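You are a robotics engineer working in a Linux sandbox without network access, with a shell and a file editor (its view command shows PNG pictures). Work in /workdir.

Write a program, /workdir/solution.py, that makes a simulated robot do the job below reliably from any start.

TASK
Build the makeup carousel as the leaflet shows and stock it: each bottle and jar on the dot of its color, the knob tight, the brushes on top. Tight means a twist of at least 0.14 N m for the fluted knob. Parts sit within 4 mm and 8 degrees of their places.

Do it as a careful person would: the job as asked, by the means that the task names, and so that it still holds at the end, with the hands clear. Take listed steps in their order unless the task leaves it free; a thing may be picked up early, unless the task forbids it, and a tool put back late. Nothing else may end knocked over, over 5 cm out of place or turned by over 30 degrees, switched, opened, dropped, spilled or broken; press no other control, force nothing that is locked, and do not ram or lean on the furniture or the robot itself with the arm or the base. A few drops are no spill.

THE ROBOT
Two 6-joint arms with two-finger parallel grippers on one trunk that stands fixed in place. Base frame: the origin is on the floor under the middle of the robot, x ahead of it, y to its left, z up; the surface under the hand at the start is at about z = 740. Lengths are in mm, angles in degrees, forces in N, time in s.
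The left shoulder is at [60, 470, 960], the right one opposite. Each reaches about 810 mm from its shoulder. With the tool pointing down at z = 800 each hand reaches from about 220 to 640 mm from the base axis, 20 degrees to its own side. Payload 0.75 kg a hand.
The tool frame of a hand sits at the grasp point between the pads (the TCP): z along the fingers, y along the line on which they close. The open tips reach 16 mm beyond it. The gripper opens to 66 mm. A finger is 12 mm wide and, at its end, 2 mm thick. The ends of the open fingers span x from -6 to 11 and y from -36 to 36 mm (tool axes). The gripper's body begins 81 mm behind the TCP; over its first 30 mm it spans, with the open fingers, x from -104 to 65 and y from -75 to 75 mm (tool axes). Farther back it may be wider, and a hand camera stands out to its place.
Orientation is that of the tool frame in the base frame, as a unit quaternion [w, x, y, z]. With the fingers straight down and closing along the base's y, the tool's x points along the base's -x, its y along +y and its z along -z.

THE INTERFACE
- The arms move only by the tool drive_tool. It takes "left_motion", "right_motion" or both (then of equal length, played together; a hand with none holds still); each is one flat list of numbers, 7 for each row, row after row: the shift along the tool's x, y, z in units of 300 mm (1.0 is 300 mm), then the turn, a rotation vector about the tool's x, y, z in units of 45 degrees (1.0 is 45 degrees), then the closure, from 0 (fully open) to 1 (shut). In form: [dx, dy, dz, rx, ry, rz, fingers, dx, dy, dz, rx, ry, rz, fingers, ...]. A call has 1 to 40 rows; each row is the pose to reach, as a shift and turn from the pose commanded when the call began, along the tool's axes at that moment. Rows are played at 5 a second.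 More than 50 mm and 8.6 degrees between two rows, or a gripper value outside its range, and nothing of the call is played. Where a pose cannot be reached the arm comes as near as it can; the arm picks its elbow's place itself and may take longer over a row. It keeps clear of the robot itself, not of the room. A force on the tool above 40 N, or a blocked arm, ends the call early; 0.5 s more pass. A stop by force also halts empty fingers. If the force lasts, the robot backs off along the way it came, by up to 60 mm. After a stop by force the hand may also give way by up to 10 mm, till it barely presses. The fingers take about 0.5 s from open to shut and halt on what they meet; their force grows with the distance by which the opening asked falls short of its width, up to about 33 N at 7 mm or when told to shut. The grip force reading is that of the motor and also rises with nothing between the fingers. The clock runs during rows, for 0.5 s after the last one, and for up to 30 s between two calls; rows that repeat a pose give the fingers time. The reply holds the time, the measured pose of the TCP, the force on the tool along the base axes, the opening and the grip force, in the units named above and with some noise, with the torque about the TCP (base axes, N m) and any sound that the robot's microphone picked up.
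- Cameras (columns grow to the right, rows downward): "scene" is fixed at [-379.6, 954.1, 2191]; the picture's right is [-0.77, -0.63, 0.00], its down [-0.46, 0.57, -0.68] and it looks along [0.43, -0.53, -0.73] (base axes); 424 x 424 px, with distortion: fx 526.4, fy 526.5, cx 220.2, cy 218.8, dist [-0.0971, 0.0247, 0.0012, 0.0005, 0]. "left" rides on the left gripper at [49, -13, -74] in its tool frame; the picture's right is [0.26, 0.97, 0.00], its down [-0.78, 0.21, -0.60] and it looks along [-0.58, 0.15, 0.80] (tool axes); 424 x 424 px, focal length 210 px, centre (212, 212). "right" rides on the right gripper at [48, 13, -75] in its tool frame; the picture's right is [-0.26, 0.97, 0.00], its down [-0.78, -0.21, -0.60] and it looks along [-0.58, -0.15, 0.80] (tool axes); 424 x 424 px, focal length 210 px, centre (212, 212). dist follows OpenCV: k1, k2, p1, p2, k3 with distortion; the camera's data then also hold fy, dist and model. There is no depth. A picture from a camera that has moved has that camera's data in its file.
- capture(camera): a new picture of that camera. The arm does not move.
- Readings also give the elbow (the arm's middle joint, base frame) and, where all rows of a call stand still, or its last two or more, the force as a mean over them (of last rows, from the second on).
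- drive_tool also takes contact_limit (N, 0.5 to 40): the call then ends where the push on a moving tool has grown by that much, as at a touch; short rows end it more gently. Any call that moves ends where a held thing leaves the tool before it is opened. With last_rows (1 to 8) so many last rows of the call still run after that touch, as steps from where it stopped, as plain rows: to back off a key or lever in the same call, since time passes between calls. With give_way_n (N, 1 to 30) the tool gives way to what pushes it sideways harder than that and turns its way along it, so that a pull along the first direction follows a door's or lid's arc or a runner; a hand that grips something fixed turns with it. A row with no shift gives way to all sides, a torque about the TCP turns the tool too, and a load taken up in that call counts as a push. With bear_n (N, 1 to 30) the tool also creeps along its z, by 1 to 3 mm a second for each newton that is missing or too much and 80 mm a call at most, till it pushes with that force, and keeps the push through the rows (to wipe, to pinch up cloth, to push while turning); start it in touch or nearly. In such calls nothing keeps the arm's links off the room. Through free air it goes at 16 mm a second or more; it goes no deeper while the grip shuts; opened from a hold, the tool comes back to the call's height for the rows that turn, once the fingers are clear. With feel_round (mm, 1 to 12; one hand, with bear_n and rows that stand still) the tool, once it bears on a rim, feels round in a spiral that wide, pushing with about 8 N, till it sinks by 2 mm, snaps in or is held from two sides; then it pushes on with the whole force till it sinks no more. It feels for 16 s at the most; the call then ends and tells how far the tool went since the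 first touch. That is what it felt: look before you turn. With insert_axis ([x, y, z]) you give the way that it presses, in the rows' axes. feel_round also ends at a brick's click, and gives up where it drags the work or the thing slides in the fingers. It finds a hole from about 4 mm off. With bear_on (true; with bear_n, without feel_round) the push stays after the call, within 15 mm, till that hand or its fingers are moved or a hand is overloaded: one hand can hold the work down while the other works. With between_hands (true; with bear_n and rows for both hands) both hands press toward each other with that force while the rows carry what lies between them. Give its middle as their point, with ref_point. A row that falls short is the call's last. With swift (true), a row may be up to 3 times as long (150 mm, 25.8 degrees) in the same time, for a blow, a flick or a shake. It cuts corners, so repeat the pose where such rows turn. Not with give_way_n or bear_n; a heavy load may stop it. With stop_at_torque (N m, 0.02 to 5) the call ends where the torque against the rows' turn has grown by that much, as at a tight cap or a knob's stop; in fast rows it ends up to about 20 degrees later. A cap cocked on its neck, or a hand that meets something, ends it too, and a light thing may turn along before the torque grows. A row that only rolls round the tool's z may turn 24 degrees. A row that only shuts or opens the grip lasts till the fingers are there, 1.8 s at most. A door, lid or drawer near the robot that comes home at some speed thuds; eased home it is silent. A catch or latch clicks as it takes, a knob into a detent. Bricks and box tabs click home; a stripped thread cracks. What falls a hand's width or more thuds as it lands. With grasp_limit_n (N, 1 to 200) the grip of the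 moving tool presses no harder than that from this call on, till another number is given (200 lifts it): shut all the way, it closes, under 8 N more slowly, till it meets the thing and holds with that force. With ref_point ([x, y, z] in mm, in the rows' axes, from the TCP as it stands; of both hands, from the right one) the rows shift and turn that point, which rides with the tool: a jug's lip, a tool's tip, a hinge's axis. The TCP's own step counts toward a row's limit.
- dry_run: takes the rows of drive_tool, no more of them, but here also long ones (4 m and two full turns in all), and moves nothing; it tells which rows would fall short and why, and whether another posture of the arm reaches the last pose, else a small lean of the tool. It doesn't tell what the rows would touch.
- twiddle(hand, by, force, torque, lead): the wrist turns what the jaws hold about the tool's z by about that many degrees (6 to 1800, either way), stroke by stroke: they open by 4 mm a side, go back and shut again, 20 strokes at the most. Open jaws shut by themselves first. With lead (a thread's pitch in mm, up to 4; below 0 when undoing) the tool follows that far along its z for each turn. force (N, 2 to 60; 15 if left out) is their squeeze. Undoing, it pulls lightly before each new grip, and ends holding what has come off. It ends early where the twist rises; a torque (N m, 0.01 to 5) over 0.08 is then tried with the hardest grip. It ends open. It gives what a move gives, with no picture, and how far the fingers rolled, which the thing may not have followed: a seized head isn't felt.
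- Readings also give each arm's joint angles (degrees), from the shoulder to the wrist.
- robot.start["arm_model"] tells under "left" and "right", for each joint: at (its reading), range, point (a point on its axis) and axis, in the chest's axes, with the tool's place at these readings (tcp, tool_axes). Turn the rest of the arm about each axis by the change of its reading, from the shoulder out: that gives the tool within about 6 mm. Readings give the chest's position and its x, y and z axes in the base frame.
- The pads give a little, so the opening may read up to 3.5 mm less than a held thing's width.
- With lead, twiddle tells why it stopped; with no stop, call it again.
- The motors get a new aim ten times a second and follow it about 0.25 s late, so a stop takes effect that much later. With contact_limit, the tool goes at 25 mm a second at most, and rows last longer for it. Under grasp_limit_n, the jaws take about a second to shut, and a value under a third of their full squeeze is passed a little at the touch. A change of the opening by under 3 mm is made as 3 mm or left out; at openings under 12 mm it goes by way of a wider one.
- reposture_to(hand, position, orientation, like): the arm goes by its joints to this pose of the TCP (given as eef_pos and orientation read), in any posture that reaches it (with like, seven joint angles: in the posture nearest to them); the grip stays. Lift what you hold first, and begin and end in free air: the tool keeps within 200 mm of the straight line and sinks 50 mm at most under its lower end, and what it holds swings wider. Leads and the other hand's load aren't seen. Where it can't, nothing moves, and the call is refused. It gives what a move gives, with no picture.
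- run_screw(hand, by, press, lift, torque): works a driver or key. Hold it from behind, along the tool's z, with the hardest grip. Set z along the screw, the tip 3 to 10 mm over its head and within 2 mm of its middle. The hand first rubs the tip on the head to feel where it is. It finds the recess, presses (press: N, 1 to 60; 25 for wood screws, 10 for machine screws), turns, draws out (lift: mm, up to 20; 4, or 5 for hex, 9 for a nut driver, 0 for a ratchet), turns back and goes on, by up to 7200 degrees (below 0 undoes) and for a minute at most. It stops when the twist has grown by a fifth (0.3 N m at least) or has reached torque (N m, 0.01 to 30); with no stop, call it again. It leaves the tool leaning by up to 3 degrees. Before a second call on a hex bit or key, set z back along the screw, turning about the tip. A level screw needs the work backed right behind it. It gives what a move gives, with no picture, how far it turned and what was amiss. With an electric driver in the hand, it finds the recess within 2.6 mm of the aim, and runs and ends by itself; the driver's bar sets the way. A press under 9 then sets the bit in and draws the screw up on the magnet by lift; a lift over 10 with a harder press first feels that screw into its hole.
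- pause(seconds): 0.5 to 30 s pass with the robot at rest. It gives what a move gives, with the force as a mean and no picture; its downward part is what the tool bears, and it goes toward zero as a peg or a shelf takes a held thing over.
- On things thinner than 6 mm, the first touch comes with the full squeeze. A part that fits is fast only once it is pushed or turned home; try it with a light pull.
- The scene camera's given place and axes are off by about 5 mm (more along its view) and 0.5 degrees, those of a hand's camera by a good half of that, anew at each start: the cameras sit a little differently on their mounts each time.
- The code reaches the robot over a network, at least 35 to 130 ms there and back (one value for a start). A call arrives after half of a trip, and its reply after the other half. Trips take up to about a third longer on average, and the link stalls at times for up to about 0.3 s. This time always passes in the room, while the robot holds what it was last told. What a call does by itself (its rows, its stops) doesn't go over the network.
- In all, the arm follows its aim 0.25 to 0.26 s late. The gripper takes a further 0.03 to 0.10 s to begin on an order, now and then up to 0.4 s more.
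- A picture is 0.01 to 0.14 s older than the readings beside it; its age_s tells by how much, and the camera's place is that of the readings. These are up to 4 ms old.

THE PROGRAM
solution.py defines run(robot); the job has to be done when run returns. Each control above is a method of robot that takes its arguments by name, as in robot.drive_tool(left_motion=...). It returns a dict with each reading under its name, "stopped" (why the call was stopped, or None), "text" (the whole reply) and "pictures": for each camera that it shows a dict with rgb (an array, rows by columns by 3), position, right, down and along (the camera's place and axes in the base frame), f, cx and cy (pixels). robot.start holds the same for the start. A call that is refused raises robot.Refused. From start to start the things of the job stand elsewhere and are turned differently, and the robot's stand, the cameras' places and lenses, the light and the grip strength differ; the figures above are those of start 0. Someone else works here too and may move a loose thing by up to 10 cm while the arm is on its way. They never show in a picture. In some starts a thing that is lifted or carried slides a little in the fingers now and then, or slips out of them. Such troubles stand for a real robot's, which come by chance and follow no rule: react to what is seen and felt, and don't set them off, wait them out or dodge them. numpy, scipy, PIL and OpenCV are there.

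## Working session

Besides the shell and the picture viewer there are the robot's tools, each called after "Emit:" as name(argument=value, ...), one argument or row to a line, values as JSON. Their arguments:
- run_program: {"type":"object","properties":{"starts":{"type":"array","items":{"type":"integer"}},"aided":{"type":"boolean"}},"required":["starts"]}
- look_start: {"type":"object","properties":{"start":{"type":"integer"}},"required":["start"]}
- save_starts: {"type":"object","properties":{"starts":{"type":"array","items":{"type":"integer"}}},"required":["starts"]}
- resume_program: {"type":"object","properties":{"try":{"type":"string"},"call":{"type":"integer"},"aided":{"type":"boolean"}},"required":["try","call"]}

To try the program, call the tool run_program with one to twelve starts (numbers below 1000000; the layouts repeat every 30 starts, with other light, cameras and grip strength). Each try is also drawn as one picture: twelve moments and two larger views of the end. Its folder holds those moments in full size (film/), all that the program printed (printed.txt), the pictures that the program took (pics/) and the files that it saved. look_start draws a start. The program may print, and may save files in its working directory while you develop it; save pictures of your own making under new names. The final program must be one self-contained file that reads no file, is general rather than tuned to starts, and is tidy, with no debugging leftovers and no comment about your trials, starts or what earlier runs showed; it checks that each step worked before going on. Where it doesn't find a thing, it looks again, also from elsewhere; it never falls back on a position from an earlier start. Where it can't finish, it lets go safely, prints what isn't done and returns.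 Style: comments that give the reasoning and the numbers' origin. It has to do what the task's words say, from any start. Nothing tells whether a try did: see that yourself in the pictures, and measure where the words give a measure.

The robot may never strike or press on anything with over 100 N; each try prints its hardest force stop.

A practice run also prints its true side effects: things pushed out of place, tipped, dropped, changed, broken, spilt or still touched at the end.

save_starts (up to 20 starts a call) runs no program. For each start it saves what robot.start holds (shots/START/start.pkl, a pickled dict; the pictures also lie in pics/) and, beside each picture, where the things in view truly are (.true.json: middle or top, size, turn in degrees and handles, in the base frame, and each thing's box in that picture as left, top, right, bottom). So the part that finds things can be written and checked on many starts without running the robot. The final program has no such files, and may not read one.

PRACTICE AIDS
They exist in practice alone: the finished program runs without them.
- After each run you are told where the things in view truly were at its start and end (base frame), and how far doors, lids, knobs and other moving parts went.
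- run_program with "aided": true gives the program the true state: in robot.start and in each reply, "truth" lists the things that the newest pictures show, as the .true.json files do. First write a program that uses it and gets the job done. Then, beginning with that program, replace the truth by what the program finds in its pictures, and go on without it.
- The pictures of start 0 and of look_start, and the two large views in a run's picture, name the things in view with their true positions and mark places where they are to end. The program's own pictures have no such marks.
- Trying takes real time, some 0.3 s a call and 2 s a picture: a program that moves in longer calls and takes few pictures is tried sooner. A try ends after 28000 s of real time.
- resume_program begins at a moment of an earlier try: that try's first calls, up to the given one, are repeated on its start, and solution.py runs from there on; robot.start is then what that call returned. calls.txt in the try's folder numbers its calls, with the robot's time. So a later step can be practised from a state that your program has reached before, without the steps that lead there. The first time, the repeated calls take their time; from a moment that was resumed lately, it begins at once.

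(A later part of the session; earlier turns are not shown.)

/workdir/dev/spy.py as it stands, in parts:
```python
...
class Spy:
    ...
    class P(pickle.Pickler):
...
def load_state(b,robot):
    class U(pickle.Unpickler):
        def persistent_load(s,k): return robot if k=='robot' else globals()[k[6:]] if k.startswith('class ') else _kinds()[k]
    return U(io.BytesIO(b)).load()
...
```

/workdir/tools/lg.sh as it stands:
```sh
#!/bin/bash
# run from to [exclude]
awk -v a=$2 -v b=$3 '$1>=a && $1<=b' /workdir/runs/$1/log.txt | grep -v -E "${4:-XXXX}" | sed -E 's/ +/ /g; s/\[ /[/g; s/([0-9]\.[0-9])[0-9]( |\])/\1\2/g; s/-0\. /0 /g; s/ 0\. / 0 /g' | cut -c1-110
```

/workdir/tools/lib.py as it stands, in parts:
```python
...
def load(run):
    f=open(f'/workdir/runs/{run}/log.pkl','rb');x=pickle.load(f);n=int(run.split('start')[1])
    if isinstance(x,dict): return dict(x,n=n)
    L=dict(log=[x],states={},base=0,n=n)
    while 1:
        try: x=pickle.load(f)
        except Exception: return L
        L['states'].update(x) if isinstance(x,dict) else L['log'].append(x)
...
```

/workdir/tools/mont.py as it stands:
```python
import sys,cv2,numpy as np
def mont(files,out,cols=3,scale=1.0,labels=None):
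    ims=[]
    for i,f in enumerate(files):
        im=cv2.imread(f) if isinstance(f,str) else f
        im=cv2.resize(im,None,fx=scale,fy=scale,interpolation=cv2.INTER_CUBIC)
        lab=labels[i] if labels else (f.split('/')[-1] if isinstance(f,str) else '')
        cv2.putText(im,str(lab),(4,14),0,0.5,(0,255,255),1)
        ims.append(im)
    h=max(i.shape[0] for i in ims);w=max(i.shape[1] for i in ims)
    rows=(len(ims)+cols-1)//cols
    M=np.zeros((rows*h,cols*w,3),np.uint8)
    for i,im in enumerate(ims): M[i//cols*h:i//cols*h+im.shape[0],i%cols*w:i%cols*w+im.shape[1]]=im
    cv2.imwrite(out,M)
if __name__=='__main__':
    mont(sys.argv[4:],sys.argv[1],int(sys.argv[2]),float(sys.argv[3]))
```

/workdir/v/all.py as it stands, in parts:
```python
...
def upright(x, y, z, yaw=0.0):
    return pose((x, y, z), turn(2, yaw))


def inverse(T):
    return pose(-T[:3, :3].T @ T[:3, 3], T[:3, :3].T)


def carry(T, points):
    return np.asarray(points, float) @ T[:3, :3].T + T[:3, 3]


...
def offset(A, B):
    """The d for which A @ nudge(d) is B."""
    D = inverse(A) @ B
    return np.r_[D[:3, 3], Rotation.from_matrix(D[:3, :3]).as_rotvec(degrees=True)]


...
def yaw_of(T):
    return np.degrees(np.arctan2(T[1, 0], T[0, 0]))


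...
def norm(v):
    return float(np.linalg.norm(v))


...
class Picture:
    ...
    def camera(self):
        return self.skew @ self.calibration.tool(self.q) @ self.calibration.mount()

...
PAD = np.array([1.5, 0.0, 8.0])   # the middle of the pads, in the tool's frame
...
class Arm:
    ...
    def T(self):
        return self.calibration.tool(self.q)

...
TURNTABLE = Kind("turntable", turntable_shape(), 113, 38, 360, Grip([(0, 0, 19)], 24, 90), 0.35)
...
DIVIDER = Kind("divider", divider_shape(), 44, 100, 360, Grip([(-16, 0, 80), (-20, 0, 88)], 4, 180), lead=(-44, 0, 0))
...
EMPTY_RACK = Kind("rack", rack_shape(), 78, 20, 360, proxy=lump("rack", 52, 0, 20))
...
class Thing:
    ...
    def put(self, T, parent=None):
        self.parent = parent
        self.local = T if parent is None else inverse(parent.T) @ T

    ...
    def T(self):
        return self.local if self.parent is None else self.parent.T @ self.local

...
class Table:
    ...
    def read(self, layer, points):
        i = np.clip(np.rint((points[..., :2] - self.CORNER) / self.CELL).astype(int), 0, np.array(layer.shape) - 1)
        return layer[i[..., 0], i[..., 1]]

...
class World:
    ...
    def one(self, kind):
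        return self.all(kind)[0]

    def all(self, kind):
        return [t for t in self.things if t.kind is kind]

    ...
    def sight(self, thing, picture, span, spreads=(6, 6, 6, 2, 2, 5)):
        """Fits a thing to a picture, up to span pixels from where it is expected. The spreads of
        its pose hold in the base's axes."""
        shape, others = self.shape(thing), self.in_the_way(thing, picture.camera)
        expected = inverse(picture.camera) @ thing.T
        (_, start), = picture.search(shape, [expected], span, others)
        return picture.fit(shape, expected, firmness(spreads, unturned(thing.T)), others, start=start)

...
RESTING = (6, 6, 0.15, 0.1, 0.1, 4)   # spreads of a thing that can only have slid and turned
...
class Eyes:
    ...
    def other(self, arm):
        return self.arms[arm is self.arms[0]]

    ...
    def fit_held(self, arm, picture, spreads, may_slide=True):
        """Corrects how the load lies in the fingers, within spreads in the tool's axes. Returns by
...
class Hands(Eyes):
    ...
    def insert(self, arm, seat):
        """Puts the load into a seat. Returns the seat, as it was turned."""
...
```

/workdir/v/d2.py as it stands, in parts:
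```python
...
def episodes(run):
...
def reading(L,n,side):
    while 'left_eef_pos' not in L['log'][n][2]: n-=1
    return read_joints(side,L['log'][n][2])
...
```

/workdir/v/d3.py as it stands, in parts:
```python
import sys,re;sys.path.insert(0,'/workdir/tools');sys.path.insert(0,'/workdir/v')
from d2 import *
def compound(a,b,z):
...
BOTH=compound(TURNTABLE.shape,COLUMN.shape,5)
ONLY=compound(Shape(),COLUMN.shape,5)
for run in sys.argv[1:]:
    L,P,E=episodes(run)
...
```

View /workdir/v/a.png

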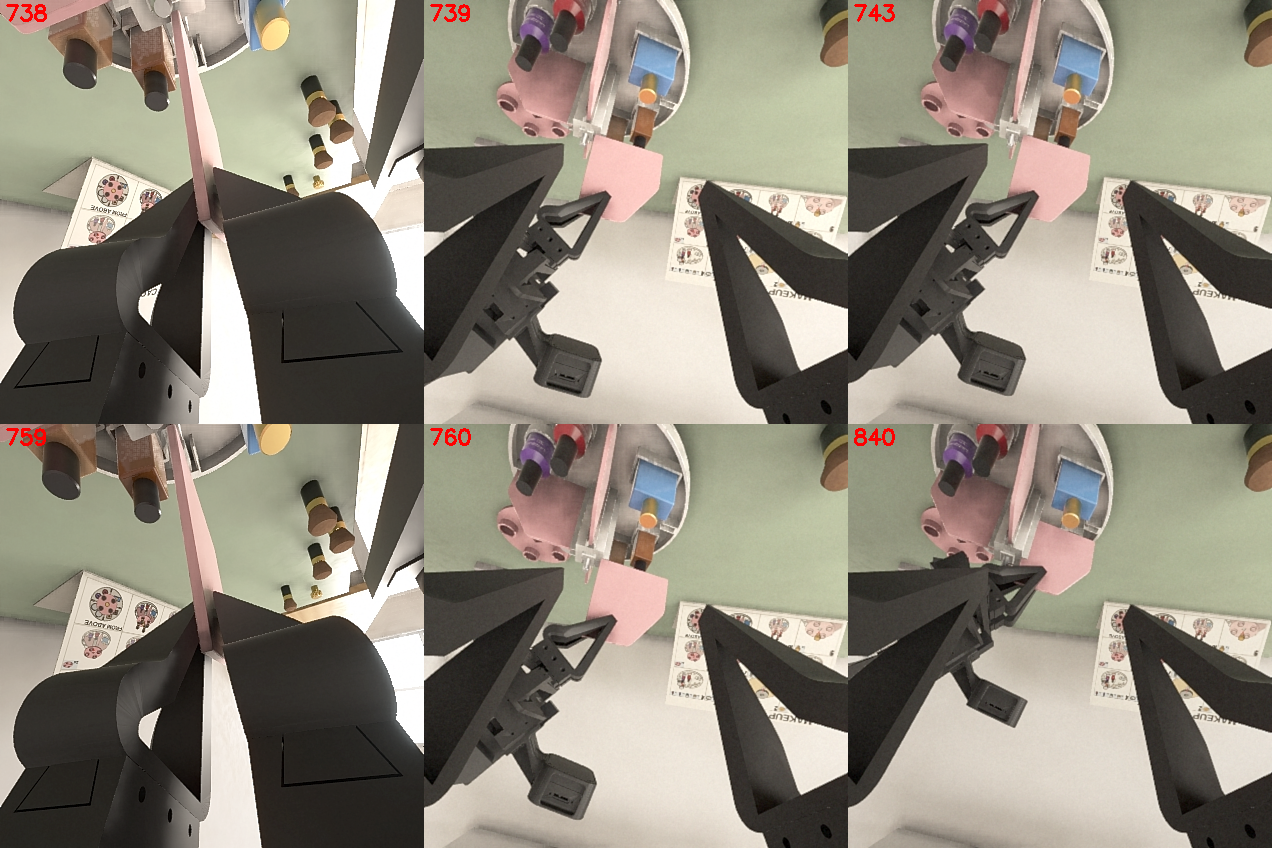

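```bash
cd /workdir; cat > v/d8.py <<'E'
import sys,re;sys.path.insert(0,'/workdir/tools');sys.path.insert(0,'/workdir/v')
from d2 import *
exec(open('/workdir/v/d3.py').read().split('for run in')[0].split('from d2 import *')[1])
run=sys.argv[1];L,P,E=episodes(run)
for e in E:
    h=load_state(L['states'][e['mark']][1],None);arm=[a for a in h.arms if a.side==e['side']][0];helper=h.other(arm)
    arm.q=reading(L,e['grip'],arm.side);w=h.world;tt=w.one(TURNTABLE)
    div=min(w.all(DIVIDER),key=lambda d:norm(carry(d.T,(-16,0,80))-carry(arm.T,PAD)))
    if getattr(div.parent,"kind",0) is not EMPTY_RACK: continue
    div.put(div.T,arm);arm.held=div;print(run,'episode',e['side']);T0=tt.T.copy();frame=None
    for what,n in e['ev'][:int(sys.argv[2])]:
        arm.q=reading(L,n,arm.side)
        if frame is None: frame=upright(*T0[:3,3],yaw_of(T0)+90*round((yaw_of(div.T)-yaw_of(T0))/90))
        txt=''
        own,p=[P[max(i for i in P if i<=n and P[i].calibration.side==side)] for side in (arm.side,helper.side)]
        if what=='watch':
            h.fit_held(arm,p,(2,.02,2,.02,3,.02));h.fit_held(arm,own,(0.02, 0.4, 0.02, 0.5, 0.02, 1.5),False)
        for q,sh in ((own,TURNTABLE.shape),(own,BOTH),(p,TURNTABLE.shape),(p,BOTH),(p,ONLY)):
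            w.shape=lambda t:sh
            f=w.sight(tt,q,4,RESTING if q is own else (3,3,1.5,.2,.2,4));T=q.camera@f.T
            d=offset(frame,T@inverse(T0)@frame);txt+=' |%4.1f %4.1f %4.1f %4.1f m%.2f'%(*d[[0,1,2,5]],f.match)
        print(n,'lead',np.round(carry(inverse(frame)@div.T,(-44,0,0))-(16.5,0,5),1),txt)
E
python3 v/d8.py 034_start15 7
```

```text
034_start15 episode right
461 lead [ -3.6  -3.  129.9]  |-0.1 -3.4  0.1 -0.0 m0.64 |-0.2 -3.4  0.1 -0.1 m0.70 |-0.7  0.3  0.6 -0.2 m0.68 |-0.9  0.4  0.7 -0.4 m0.76 |-1.0 -1.6  1.8  1.2 m0.82
463 lead [ -2.6  -2.5 133.2]  |-0.2 -2.9  0.1 -0.0 m0.64 |-0.4 -2.9  0.1 -0.1 m0.68 |-0.7  0.3  0.7 -0.2 m0.69 |-0.9  0.4  0.6 -0.4 m0.76 |-1.2 -0.4  1.4  0.4 m0.80
470 lead [-0.8 -2.1 97.9]  | 0.5 -2.5 -0.1 -0.0 m0.63 | 0.4 -2.5 -0.1 -0.0 m0.68 |-0.8  0.4  0.9 -0.2 m0.68 |-0.9  0.5  0.9 -0.2 m0.77 |-1.5  1.6  0.5  0.9 m0.78
473 lead [-2.  -3.  93.5]  | 0.5 -2.5 -0.1 -0.1 m0.60 | 0.4 -2.5 -0.0 -0.2 m0.67 |-0.9  0.4  0.8 -0.2 m0.67 |-0.9  0.5  0.8 -0.3 m0.78 |-0.9 -0.6  1.5  0.1 m0.83
491 lead [-2.8 -1.9  4.6]  | 0.3 -1.4 -0.3 -0.2 m0.61 | 0.0 -1.7 -0.3 -0.2 m0.65 |-0.8  0.4  0.9 -0.1 m0.68 |-1.1  0.6  0.7 -0.3 m0.76 |-1.0 -0.7  1.5  0.5 m0.85
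034_start15 episode right
514 lead [  2.7   0.8 123.5]  | 1.5 -0.5  0.2 -0.0 m0.74 | 1.5 -0.6  0.2 -0.0 m0.88 | 3.2 -0.3  0.2 -0.0 m0.79 | 3.1 -0.4  0.3 -0.0 m0.81 | 2.6  0.7 -0.1  0.6 m0.84
516 lead [  5.1   1.7 126.3]  | 1.8 -0.7  0.2 -0.0 m0.76 | 1.7 -0.8  0.2 -0.0 m0.88 | 3.1 -0.4  0.2 -0.0 m0.77 | 3.0 -0.3  0.2  0.0 m0.83 | 2.3  1.6 -1.1  1.0 m0.86
523 lead [ -2.8   3.9 103.8]  | 1.8 -0.1  0.1 -0.1 m0.77 | 1.7 -0.2  0.3 -0.2 m0.89 | 2.9 -0.4  0.1  0.0 m0.81 | 2.7 -0.4  0.1 -0.0 m0.84 | 1.8 -0.2  0.1  1.1 m0.90
526 lead [  3.6  -0.1 108.5]  | 1.7 -0.8  0.1 -0.0 m0.79 | 1.7 -0.9  0.2 -0.1 m0.88 | 3.0 -0.5  0.2  0.1 m0.80 | 2.8 -0.5  0.3 -0.0 m0.83 | 1.7  1.7 -1.0  0.6 m0.89
532 lead [ 8.   0.5 93.2]  | 2.1 -0.8  0.2  0.0 m0.75 | 2.0 -0.8  0.1  0.0 m0.86 | 3.3  0.1  0.4  0.0 m0.78 | 3.1  0.0  0.6 -0.2 m0.81 | 2.4  1.3 -0.2  1.2 m0.86
544 lead [ 5.  -0.1  1.7]  | 2.0  0.5 -0.3  0.9 m0.60 |-0.6 -0.9 -0.0 -0.1 m0.60 | 3.4 -0.2  0.4  0.2 m0.79 | 3.4 -0.2  0.4  0.2 m0.83 | 3.8 -0.8  0.7  0.2 m0.82
034_start15 episode right
568 lead [  6.4   1.6 130.4]  | 3.1 -4.5  0.0  0.2 m0.67 | 3.0 -4.2  0.1  0.1 m0.71 | 2.2 -7.6  0.9  0.1 m0.73 | 2.1 -7.6  0.8  0.1 m0.73 | 3.5 -6.9  1.2  2.4 m0.76
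570 lead [  4.5   3.  133.2]  | 3.3 -4.2  0.1  0.1 m0.70 | 3.2 -3.8  0.2  0.1 m0.68 | 3.3 -3.2  0.8  0.8 m0.38 | 2.1 -7.6  0.8  0.1 m0.74 | 3.5 -6.6  1.3  2.1 m0.76
577 lead [ 8.6  0.  97.9]  | 0.7 -5.2  0.1  0.4 m0.61 | 0.9 -4.9  0.1  0.2 m0.63 | 2.2 -7.5  0.8  0.1 m0.74 | 2.2 -7.4  0.7  0.1 m0.74 | 3.7 -6.6  1.4  2.4 m0.76
580 lead [ 7.8  1.  92.4]  | 1.3 -5.3  0.1 -0.0 m0.60 | 1.5 -4.9  0.1 -0.2 m0.69 | 2.3 -7.8  1.0  0.0 m0.75 | 2.3 -7.7  1.0  0.1 m0.72 | 3.6 -6.6  2.1  2.0 m0.76
593 lead [10.5 -2.2 19.3]  | 0.3 -5.6  0.1  0.3 m0.56 | 0.4 -0.7  0.0  0.2 m0.44 | 1.4  1.0 -2.5 -0.8 m0.40 | 2.2 -7.5  1.1  0.2 m0.69 | 2.7 -4.9  2.9  0.5 m0.74
597 lead [ 9.3 -1.8 17.5]  |-0.4 -0.5 -0.0  0.1 m0.37 | 0.1 -1.9  0.1  0.5 m0.47 | 1.0  1.6 -2.6  0.1 m0.40 | 1.9 -7.4  0.9  0.2 m0.72 | 1.1 -7.4  0.7 -1.2 m0.82
601 lead [ 7.9 -1.9 20.7]  | 2.5 -0.3  0.0  0.5 m0.31 | 2.1  0.8  0.1  0.3 m0.42 | 0.6  1.0 -2.6  0.7 m0.41 | 1.2 -7.6  0.7  1.6 m0.73 | 1.5 -5.7  1.8  1.1 m0.80
034_start15 episode right
701 lead [ -0.1  -0.6 127.6]  |-2.5 -1.0  0.0 -0.2 m0.65 |-2.2 -1.2 -0.0 -0.5 m0.64 |-4.3 -1.6  0.2 -0.2 m0.73 |-4.3 -1.5  0.3 -0.2 m0.77 |-4.0  0.3  2.2 -3.0 m0.76
703 lead [ -2.9   0.3 129.9]  |-2.2 -1.5 -0.0 -1.0 m0.64 |-2.2 -1.6 -0.0 -1.0 m0.71 |-4.2 -1.5  0.1 -0.2 m0.75 |-4.2 -1.5  0.2 -0.2 m0.76 |-4.0  0.4  1.9 -1.0 m0.76
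710 lead [ -6.7  -2.6 103.3]  |-2.5 -1.4 -0.0 -0.1 m0.65 |-2.4 -1.5 -0.0 -0.1 m0.72 |-4.1 -1.8  0.2 -0.1 m0.72 |-4.1 -1.8  0.3 -0.1 m0.75 |-3.9 -0.9  1.1  0.3 m0.78
713 lead [ -7.4  -0.1 103.3]  |-2.6 -1.2 -0.0 -0.2 m0.63 |-2.2 -1.3 -0.1 -0.8 m0.75 |-4.1 -1.6  0.3 -0.1 m0.72 |-4.1 -1.6  0.3 -0.2 m0.76 |-3.7 -0.6  1.2 -1.0 m0.78
719 lead [ -4.8   0.1 102.8]  |-2.5 -1.7 -0.0 -0.4 m0.66 |-2.3 -1.8 -0.0 -0.3 m0.73 |-3.6 -1.7  0.1 -0.1 m0.73 |-3.3 -1.8  0.1 -0.4 m0.75 |-3.3  0.4  2.1 -2.0 m0.75
722 lead [ -8.3   1.1 104.6]  |-2.6 -1.3 -0.0 -0.2 m0.67 |-2.5 -1.6  0.0 -0.0 m0.75 |-3.6 -1.5  0.2 -0.2 m0.74 |-3.7 -1.4  0.3 -0.1 m0.77 |-4.2 -2.6  0.1 -0.8 m0.81
728 lead [ -6.1  -2.1 102.9]  |-2.6 -1.8 -0.0 -0.0 m0.70 |-2.5 -2.0 -0.0  0.1 m0.75 |-3.8 -1.7  0.1 -0.2 m0.73 |-3.8 -1.6  0.1 -0.1 m0.76 |-4.1 -1.6  0.8 -0.6 m0.80
```

```bash
cd /workdir; python3 - <<'E'
import sys;sys.path.insert(0,'/workdir/tools')
from lib import *
L=load('034_start27')
for i in range(592,606):
    n,kw,r=L['log'][i]
    if 'right_motion' in kw: print(i,r['right_eef_pos'],r['right_force'],np.round(np.array(kw['right_motion'][-7:-4])*300,1),r['right_joint angles'])
E
tools/lg.sh 034_start27 604 640 "rocked|held right|spot rack|lowered" | head -12;  tools/lg.sh 034_start27 945 972 "rocked"; grep -h "plan brush" runs/03[34]*/log.txt | awk '{print $6}' | sort -n | uniq -c | paste -s; grep -h " plan " runs/03[34]*/log.txt | awk '$NF==12 || $NF==24' | cut -d' ' -f3- | paste -s -d,
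```

```text
592 [478.4, -106.7, 1004.0] [-12.8, -11.4, -5.8] [  80.8  121.1 -190.1] [42.2, 35.7, 0.0, 48.2, -3.3, 86.8, 20.3]
593 [329.8, 37.2, 984.5] [11.5, 20.9, 2.8] [ 85.4 190.3  -8.1] [61.5, 40.2, 0.0, 44.0, 1.5, 85.2, -12.5]
600 [329.7, 38.1, 956.6] [2.5, 5.7, 4.3] [10.4 -1.4 43.2] [61.4, 41.1, 0.0, 47.6, 1.7, 81.7, -12.5]
601 [330.2, 36.4, 958.2] [2.1, 5.5, -5.9] [ -3.2  -0.2 -22. ] [61.4, 41.0, 0.0, 47.5, 1.4, 82.3, -11.7]
602 [332.3, 39.1, 965.8] [-9.3, -16.2, -4.9] [-1.3  1.2 12.1] [61.4, 41.1, 0.0, 46.0, 1.2, 82.7, -12.1]
603 [332.4, 39.2, 965.7] [-1.4, -3.1, -1.2] [ 1.2 -2.4 -0.3] [61.4, 41.1, 0.0, 46.0, 1.2, 82.7, -12.1]
604 MARK trouble1 1209 63 249
608 spot turntable [-0.3 1.2 0.0 -0.4] 0.7 0.3
611 post [-0.3 0.3 0.3 0.0 0.0 0.2] 0.7 0.26
613 held left [0.4 0 -0.4 0 -0.0 0 ] 0.8 0.5
613 spot turntable [-0.3 -1.1 -0.1 0.5] 0.6 0.3
617 held left [-0.9 0 2.6 0 0.2 0 ] 0.8 0.48
617 lie [0.4 -1.2 89.6 0.1 0.1 1.0] 0.3 [9.3, 18.4, 2.1]
632 held left [-1.9 0 2.1 0 -0.8 0 ] 0.7 0.22
632 lie [4.4 -0.0 -1.8 0.0 -1.3 0.7] 0.2 [-0.4, 0.9, 1.6]
635 spot turntable [-0.3 4.6 -0.1 0.1] 0.7 0.2
635 after [0.1 0.1 -1.1 -0.0 -0.2 -0.0] 0.9 0.22
635 MARK divider2 1333 65 249
947 MARK tight1 2823 77 249
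947 plan brush left 0.9 12
951 spot brush [0.6 -0.0 0.0 0 ] 0.8 0.37
953 spot brush [-0.2 0.3 0.1 0 ] 0.8 0.37
959 grip 32.5 [-0.1 -0.3 -0.3 0.2 -0.3 0.0]
963 held left [-0.0 -0.1 -0.2 -0.4 0.3 -0.8] 0.6 0.28
963 slid? [1.2 -0.3 -1.5 0.2 4.6 0.3] 0.6 0.36
963 spot deck [-0.3 -0.2 0.2 0.1 ] 0.8 0.35
969 held left [0.0 -0.0 -0.2 -0.0 -0.3 -0.1] 0.5 0.24
969 slid? [1.9 -0.2 -1.9 0.6 7.7 1. ] 0.6 0.4
969 slid? [1.9 -0.2 -1.9 0.6 7.7 1. ] 0.6 0.4
969 lie [0.6 -0.7 5.6 -0.0 0.3 1.0] 0.6 [4.1, -7.9, -0.8]
970 lowered -2 [-1.4 0.4 -1.2 0.0 0.5 -0.1] [-1.7, 3.8, 1.5]
972 held left [0.1 -0.0 -0.2 -0.0 0.0 -0.0] 0.5 0.23
972 slid? [1.0 -0.9 -6.2 -0.2 -23.9 -0.7] 0.7 0.22
972 lie [19.1 -13.7 9.3 -12.6 -19.4 2.4] 0.5 [-2.3, 3.1, -1.1]
972 SAY Try 1 with the brush: the brush sticks.
      6 0	     12 10	      4 12	     16 20	      7 28	      1 36
brush left 0.7 12,divider right 3.5 12,brush left 0.9 12,divider right 2.9 12,divider right 2.7 12,divider right 3.9 12,yellow jar right 2.0 12,divider right 2.9 12,brush left 0.7 12,brush left 0.9 12,column left 0.9 12,divider right 2.8 12
```

```bash
cd /workdir; wc -l src/*.py
```

```text
   116 src/a_head.py
   150 src/b_shape.py
   198 src/c_parts.py
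   199 src/d_view.py
    87 src/e_kin.py
    89 src/f_cal.py
   183 src/g_arm.py
   196 src/h_find.py
   245 src/i_world.py
   303 src/j_plan.py
   365 src/k_hands.py
   335 src/l_job.py
  2466 total
```

```bash
cd /workdir; cat src/a_head.py src/b_shape.py src/c_parts.py
```

```text
"""Builds and stocks the makeup carousel.

Units are mm, degrees and N. Poses are 4x4 matrices in the base frame unless a name says
otherwise; a part's own frame has its origin in the middle of its underside, z up.
"""
import collections
import contextlib
import functools
import itertools

import cv2
import numpy as np
from scipy.optimize import linear_sum_assignment
from scipy.spatial.transform import Rotation

TABLE_Z = 740.0
UP = np.array([0.0, 0.0, 1.0])


# ------------------------------------------------------------------------------ geometry

def turn(axis, degrees):
    """Rotation matrix about axis 0, 1 or 2."""
    c, s = np.cos(np.radians(degrees)), np.sin(np.radians(degrees))
    i, j = (axis + 1) % 3, (axis + 2) % 3
    R = np.eye(3)
    R[i, i], R[i, j], R[j, i], R[j, j] = c, -s, s, c
    return R


def pose(position=(0, 0, 0), R=None):
    T = np.eye(4)
    T[:3, 3] = position
    if R is not None:
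        T[:3, :3] = R
    return T


def upright(x, y, z, yaw=0.0):
    return pose((x, y, z), turn(2, yaw))


def inverse(T):
    return pose(-T[:3, :3].T @ T[:3, 3], T[:3, :3].T)


def carry(T, points):
    return np.asarray(points, float) @ T[:3, :3].T + T[:3, 3]


def nudge(d):
    """The pose for a shift d[:3] and a rotation vector d[3:] in degrees."""
    return pose(d[:3], cv2.Rodrigues(np.radians(np.asarray(d[3:], float)))[0])


def offset(A, B):
    """The d for which A @ nudge(d) is B."""
    D = inverse(A) @ B
    return np.r_[D[:3, 3], Rotation.from_matrix(D[:3, :3]).as_rotvec(degrees=True)]


def transfer(T):
    """The matrix that turns a nudge of the frame T into the same nudge of the frame T is given in."""
    R, (x, y, z) = T[:3, :3], np.radians(T[:3, 3])
    return np.block([[R, np.array([[0, -z, y], [z, 0, -x], [-y, x, 0]]) @ R], [np.zeros((3, 3)), R]])


def firmness(spreads, about=np.eye(4)):
    """Inverse covariance of a part's pose, from six spreads that hold in the frame `about` of it."""
    A = transfer(inverse(about)) / np.array(spreads, float)[:, None]
    return A.T @ A


def shifted(T, by):
    return pose(by) @ T


def raised(T, by):
    return shifted(T, UP * by)


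def spun(T, degrees, pivot=None):
    """The pose T, turned about the vertical through a point (its own origin, if none is given)."""
    pivot = T[:3, 3] if pivot is None else np.asarray(pivot, float)
    return upright(*pivot, degrees) @ shifted(T, -pivot)


def unturned(T):
    """The frame at the origin of T that has the base's axes, given in the frame T."""
    return pose(R=T[:3, :3].T)


def yaw_of(T):
    return np.degrees(np.arctan2(T[1, 0], T[0, 0]))


def lean_of(T):
    return np.degrees(np.arccos(np.clip(T[2, 2], -1, 1)))


def wrap(angle, period=360.0):
    return (angle + period / 2) % period - period / 2


def heading(v):
    return np.degrees(np.arctan2(v[1], v[0]))


def norm(v):
    return float(np.linalg.norm(v))


def unit(v):
    v = np.asarray(v, float)
    return v / np.maximum(np.linalg.norm(v, axis=-1, keepdims=True), 1e-9)


# -------------------------------------------------------------------------------- shapes

# What is known of the colour on the inner side of an edge, as a direction in RGB.
CUES = collections.defaultdict(lambda: (0, 0, 0), white=(1, 1, 1), black=(-1, -1, -1), red=(1, -1, 0),
                               pink=(1, -1, 0), teal=(-1, 1, 0), blue=(-1, 0, 1), purple=(0, -1, 1),
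                               **dict.fromkeys(("gold", "yellow", "tan", "brown", "bristle"), (1, 0, -1)))


class Shape:
    """A part as the camera sees it: points on its edges, and painted solids that can hide them."""

    def __init__(self, spacing=1.93):
        self.spacing = spacing
        self.marks = np.zeros((0, 9))   # point, tangent (the inner side on its left), cue
        self.flanks = []
        self.ridges = np.zeros((0, 15))   # marks, and the normals of the two faces that meet there
        self.solids = []

    def _mark(self, points, tangents, paint):
        columns = np.broadcast_arrays(points, tangents, np.array(CUES[paint], float))
        self.marks = np.vstack([self.marks, np.hstack(columns)])

    def line(self, a, b, paint=None):
        a, b = np.array(a, float), np.array(b, float)
        n = max(1, round(norm(b - a) / self.spacing))
        self._mark(a + np.outer((np.arange(n) + 0.5) / n, b - a), unit(b - a), paint)

    def loop(self, corners, z, paint=None, hole=False):
        corners = list(corners[::-1] if hole else corners)
        for a, b in zip(corners, corners[1:] + corners[:1]):
            self.line((*a, z), (*b, z), paint)

    def circle(self, r, z, paint=None, at=(0, 0), hole=False):
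        n = max(10, round(2 * np.pi * r / self.spacing))
        a = np.arange(n) * 2 * np.pi / n
        ring = np.c_[np.cos(a), np.sin(a), 0 * a]
        self._mark(ring * r + (*at, z), np.cross(UP, ring) * (-1 if hole else 1), paint)

    def flank(self, r0, z0, r1, z1, paint=None, at=(0, 0)):
        """The outline of a cone's or cylinder's side, which moves with the viewpoint."""
        self.flanks.append((r0, z0, r1, z1, CUES[paint], np.array([*at, 0.0])))

    def plate(self, paint, corners, half, T):
        """A thin plate in the x-z plane of T. Its edges lie too close together to be told apart, so
        only those count that make its outline."""
        for a, b in zip(corners, np.roll(corners, -1, 0)):
            for y in (-half, half):
                edge = Shape(self.spacing)
                edge.line(*carry(T, np.insert([a, b] if y < 0 else [b, a], 1, y, axis=1)), paint)
                normals = np.array([(0, y, 0), (b[1] - a[1], 0, a[0] - b[0])]) @ T[:3, :3].T
                self.ridges = np.vstack([self.ridges, np.c_[edge.marks, np.tile(normals.ravel(), (len(edge.marks), 1))]])
        faces = prism(corners, -half, half, T[:3, :3] @ turn(0, 90))
        faces[:, 3] += faces[:, :3] @ T[:3, 3]
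        self.solid(paint, faces)

    def solid(self, paint, outer, bore=None):
        self.solids.append((paint, outer, bore))

    def barrel(self, paint, r, z0, z1, at=(0, 0), bore=None):
        self.flank(r, z0, r, z1, paint, at)
        self.solid(paint, prism(polygon(r, at), z0, z1), bore and prism(polygon(bore * 1.01, at), z0 - 1, z1 + 1))

    def block(self, paint, corners, z0, z1):
        self.loop(corners, z1)
        for c in corners:
            self.line((*c, z0), (*c, z1))
        self.solid(paint, prism(corners, z0, z1))

    def edges(self, eye):
        """All edge points for a viewpoint in the part's frame, hidden ones included."""
        facing = np.einsum("nfk,nk->fn", self.ridges[:, 9:].reshape(-1, 2, 3), eye - self.ridges[:, :3]) > 0
        ridges = self.ridges[:, :9].copy()
        ridges[:, 3:6] *= np.subtract(*facing, dtype=int)[:, None]
        marks, below = [self.marks, ridges], None
        for r0, z0, r1, z1, cue, at in self.flanks:
            e = eye - at
            slope = (r1 - r0) / (z1 - z0)
            spread = np.arccos(np.clip((r0 + slope * (e[2] - z0)) / max(norm(e[:2]), 1e-6), -1, 1))
            n = max(1, round((z1 - z0) / self.spacing))
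            t = (np.arange(n)[:, None] + 0.5) / n
            for way in (1, -1):
                angle = np.arctan2(e[1], e[0]) + way * spread
                out = np.array([np.cos(angle), np.sin(angle), 0])
                a, b = at + out * r0 + UP * z0, at + out * r1 + UP * z1
                # Seen from inside the cone's shadow, the side has no outline.
                tangent = unit(b - a) * way * (0.15 < spread < np.pi - 0.15)
                marks.append(np.hstack(np.broadcast_arrays(a + t * (b - a), tangent, np.array(cue, float))))
                if below and below[:2] == (r0, z0):   # between two sides, it runs along their ridge
                    angles = np.arctan2(e[1], e[0]) + way * np.arange(below[2], spread, self.spacing / r0)
                    ring = np.c_[np.cos(angles), np.sin(angles), 0 * angles]
                    marks.append(np.c_[at + ring * r0 + UP * z0, np.cross(UP, ring), np.tile(cue, (len(ring), 1))])
            below = (r1, z1, spread)
        return np.vstack(marks)

    def cast(self, points, eye, margin=0.0):
        """For each point, the solid that the eye sees on the way to it (-1 for none) and how far
        that is along the way from the point (0) to the eye (1)."""
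        which, where = np.full(len(points), -1), np.zeros(len(points))
        for k, (_, outer, bore) in enumerate(self.solids):
            near, far = crossing(outer, points, eye, -margin)
            i = np.flatnonzero(far > near)
            if bore is not None and len(i):
                enter, leave = crossing(bore, points[i], eye, margin)
                far[i] = np.where(leave < far[i], far[i], np.minimum(enter, far[i]))
            seen = far > np.maximum(near, where)
            which[seen], where[seen] = k, far[seen]
        return which, where

    def hides(self, points, eye):
        return self.cast(points, eye, 0.2)[0] >= 0

    def distance(self, points):
        """How far each point lies outside the part, at the least."""
        return np.min([outside(outer, points) if bore is None else
                       np.maximum(outside(outer, points), -outside(bore, points))
                       for _, outer, bore in self.solids], 0)


def polygon(r, at=(0, 0)):
    n = 24 if r < 40 else 48
    a = np.arange(n) * 2 * np.pi / n
    return np.c_[np.cos(a), np.sin(a)] * r + at


def rectangle(length, width, at=(0, 0), yaw=0):
    corners = np.array([(-1, -1), (1, -1), (1, 1), (-1, 1)]) * (length / 2, width / 2) + at
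    return corners @ turn(2, yaw)[:2, :2].T


def prism(corners, z0, z1, R=np.eye(3)):
    """A convex prism as rows (normal, distance) of its faces; corners run anticlockwise."""
    corners = np.asarray(corners, float)
    sides = unit(np.roll(corners, -1, 0) - corners)
    normals = np.c_[sides[:, 1], -sides[:, 0], 0 * sides[:, 0]]
    distances = np.r_[(normals[:, :2] * corners).sum(1), z1, -z0]
    return np.c_[np.vstack([normals, UP, -UP]) @ R.T, distances]


def outside(faces, points):
    return (points @ faces[:, :3].T - faces[:, 3]).max(1)


def crossing(faces, points, eye, margin):
    """From where to where (0 to 1) the way from each point to the eye is inside a convex solid."""
    start = points @ faces[:, :3].T - faces[:, 3] - margin
    fall = start - (faces[:, :3] @ eye - faces[:, 3] - margin)
    t = start / np.where(np.abs(fall) < 1e-9, 1e-9, fall)
    entering = fall > -1e-9
    return np.where(entering, t, 0).max(1).clip(0), np.where(entering, 1, t).min(1).clip(None, 1)


# --------------------------------------------------------------------------------- parts
# All sizes were measured in close-up pictures of the hand cameras.

def foot_shape():
    s = Shape(2.93)
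    s.circle(72.5, 14)
    s.solid("gold", prism(polygon(72.5), 0, 14))
    s.barrel("steel", 8, 14, 49)
    s.circle(5.4, 52)
    return s


def ring_shape():
    s = Shape()
    s.barrel("steel", 28, 1, 12, bore=8.55)
    s.circle(28, 1)
    s.circle(28, 12)
    s.circle(8.55, 12, hole=True)
    return s


# The turntable's pockets: the middle, the kind of thing that fits, and the pocket's turn.
POCKETS = [((36.55, 72.6), "jar"), ((72.6, 36.55), "jar"), ((72.6, -36.55), "lacquer"), ((36.55, -72.6), "lacquer"),
           ((-54.1, -56.0), "perfume"), ((-36.55, 72.6), "foundation"), ((-72.6, 36.55), "foundation")]
FLOOR, POCKET_TOP = 5.0, 19.0   # heights on the turntable


def turntable_shape():
    s = Shape(2.93)
    s.circle(113, 20.2, "white")
    s.circle(109.25, 20.2, "white", hole=True)
    s.solid("white", prism(polygon(113), 0, 20.2), prism(polygon(109.9), FLOOR - 0.5, 99))
    for at, kind in POCKETS:
        if kind in ("jar", "lacquer"):
            inner, outer = (20.65, 23.75) if kind == "jar" else (15.5, 18.65)
            s.circle(outer, POCKET_TOP, "white", at)
            s.circle(inner, POCKET_TOP - 1, "white", at, hole=True)
            outer, inner = polygon(outer, at), polygon(inner * 1.01, at)
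        else:
            sizes = ((48.0, 25.3), (55.0, 32.8)) if kind == "perfume" else ((29.3, 29.3), (36.9, 36.9))
            inner, outer = (rectangle(*size, at) for size in sizes)
            s.loop(outer, POCKET_TOP, "white")
            s.loop(inner, POCKET_TOP - 1, "white", hole=True)
        s.solid("white", prism(outer, FLOOR, POCKET_TOP), prism(inner, 0, 99))
        s.circle(10.8, FLOOR + 0.3, "black", at)
    for yaw, y in itertools.product(range(0, 360, 90), (4.8, -4.8)):
        wall = rectangle(24.5, 1.85, (97.2, y), yaw)
        s.loop(wall, 20.3, "white")
        s.solid("white", prism(wall, FLOOR, 20.3))
    s.loop(rectangle(24, 24), 36.2)
    s.solid("white", prism(rectangle(24, 24), FLOOR, 36.2))
    return s


def jar_shape(paint):
    s = Shape()
    s.barrel(paint, 19.9, 3, 28.5)
    s.circle(19.9, 3, paint)
    s.circle(19.8, 28.5)
    s.barrel(None, 20.1, 28.5, 39.5)   # the lid's side mirrors whatever is near
    s.solid("steel", prism(polygon(20.1), 39.5, 40))
    s.circle(20.1, 40)
    return s


def lacquer_shape(paint):
    s = Shape()
    s.barrel(paint, 15, 1, 37)
    s.circle(15, 1, paint)
    s.circle(15, 37)
    s.solid(paint, prism(polygon(11), 37, 40))
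    s.barrel("black", 8.08, 41.7, 74)
    s.circle(8.08, 41.7, "black")
    s.circle(8.08, 74)
    return s


def bottle_shape(paint, length, width, shoulder, cap, top):
    s = Shape()
    s.block(paint, rectangle(length, width), 1, shoulder)
    s.loop(rectangle(length, width), 1, paint)
    s.barrel(cap, 9.2, shoulder, top)
    s.circle(9.2, top)
    return s


def column_shape():
    s = Shape()
    s.block("white", rectangle(32, 32), 0, 102.3)
    s.loop(rectangle(32, 32), 0)
    s.block("white", rectangle(16, 16), 102.3, 106.3)
    s.barrel("steel", 4, 106.3, 122)
    s.circle(4, 122)
    for yaw, y in itertools.product(range(0, 360, 90), (3.9, -3.9)):
        s.block("white", rectangle(7, 3.2, (19.5, y), yaw), 0, 98)
    return s


PLATE = np.array([(-44, 0), (44, 0), (44, 50), (7.9, 100), (-44, 100)], float)   # x and z; tall side at -x


def divider_shape():
    s = Shape()
    s.plate("pink", PLATE, 2, np.eye(4))
    return s


RACK_SLOTS = [upright(0, 42 - 28 * i, 4, 180 * i) for i in range(4)]


def rack_shape(dividers=()):
    s = Shape(2.93)
    s.block("rack", rectangle(104.3, 116.4), 0, 19.75)
    s.loop(rectangle(104.3, 116.4), 0)
    for slot in RACK_SLOTS:
        s.loop(rectangle(90, 5.5, slot[:2, 3]), 19.75, hole=True)
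    for T in dividers:
        s.plate("pink", PLATE, 2, T)
    return s


CUPS = [48.3 * turn(2, 45 + 90 * i)[:2, 0] for i in range(4)]
DECK_FLOOR = 6.9


def deck_shape():
    s = Shape(2.93)
    s.circle(69, 1, "pink")
    s.circle(69.5, DECK_FLOOR)
    s.loop(rectangle(16.8, 16.8), DECK_FLOOR, hole=True)
    s.solid("pink", prism(polygon(69.5), 0, DECK_FLOOR), prism(rectangle(16.8, 16.8), -1, 9))
    for at in CUPS:
        s.barrel("pink", 15.7, DECK_FLOOR, 19.2, at, bore=12.4)
        s.circle(15.4, 20.7, at=at)
        s.circle(12.4, 19.9, at=at, hole=True)
    return s


def knob_shape():
    s = Shape(1.47)
    s.barrel(None, 8.7, 0, 20)   # the hub and the flutes mirror whatever is near
    s.circle(8.7, 0)
    s.barrel(None, 14.7, 20, 34)
    s.circle(14.4, 20)
    s.solid("gold", prism(polygon(11.9), 34, 37))
    s.circle(11.9, 37)
    return s


def brush_shape():
    s = Shape()
    s.barrel("black", 11.5, 1.2, 30.7)
    s.circle(11.5, 1.2, "black")
    s.barrel(None, 11.8, 30.7, 41.3)   # the ferrule mirrors whatever is near
    s.circle(11.8, 30.7)
    s.circle(11.9, 41.3)
    head = ((11.5, 41.3), (15.9, 56), (17.3, 61.5), (14.9, 68.5))
    for low, high in zip(head, head[1:]):
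        s.flank(*low, *high, "bristle")
    s.circle(*head[-1])
    for r, z0, z1 in ((11.5, 41.3, 48), (13.5, 48, 56), (15.9, 56, 65), (14.9, 65, 68.5)):
        s.solid("bristle", prism(polygon(r), z0, z1))
    return s


# A finger's corners in the tool's frame, y counted from half the gap: the four of its tip,
# then the same four at its root (near the camera or far, inner or outer).
FINGER = np.array([(7.1, 0.6, 17.1), (-2.8, 0.6, 17.1), (7.1, 3.6, 17.1), (-2.8, 3.6, 17.1),
                   (23, 7.9, -54), (-29, 7.9, -54), (20.6, 36.7, -54), (-29, 30, -54)])


def fingers(gap):
    return [(FINGER + (0, gap / 2, 0)) * (1, way, 1) for way in (1, -1)]


def fingers_shape(gap):
    """The edges with which the open fingers stand out against the room."""
    s = Shape(1.47)
    for way, c in zip((1, -1), fingers(gap)):
        run = [c[2] + 0.38 * (c[6] - c[2]), c[2], c[0], c[1], c[1] + 0.8 * (c[5] - c[1])][::way]
        for a, b in zip(run, run[1:]):
            if norm(a - b) > 5:
                s.line(a, b, "black")
    return s


@functools.cache
def hand_balls(side, gap):
    """Balls (middle and radius, in the tool's frame) that fill a hand, up to its wrist."""
    share = np.linspace(0, 1, 12)[:, None, None] ** 1.5
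    edges = np.vstack([(c[:4] + share * (c[4:] - c[:4])).reshape(-1, 3) for c in fingers(gap)])
    body = ([(0, y, -83, 23) for y in np.linspace(-56, 56, 7)]   # the rail
            + [(x, way * (gap / 2 + 20), -54, 17) for x in (-12, 8) for way in (1, -1)]   # the fingers' roots
            + [(54, 13 * MIRROR[side], -80, 16), (-80, -8, -120, 28), (-80, 8, -120, 28)]   # cameras
            + [(0, 0, z, 38) for z in (-125, -160, -200)])
    return np.vstack([np.c_[edges, np.zeros(len(edges))], body])
```

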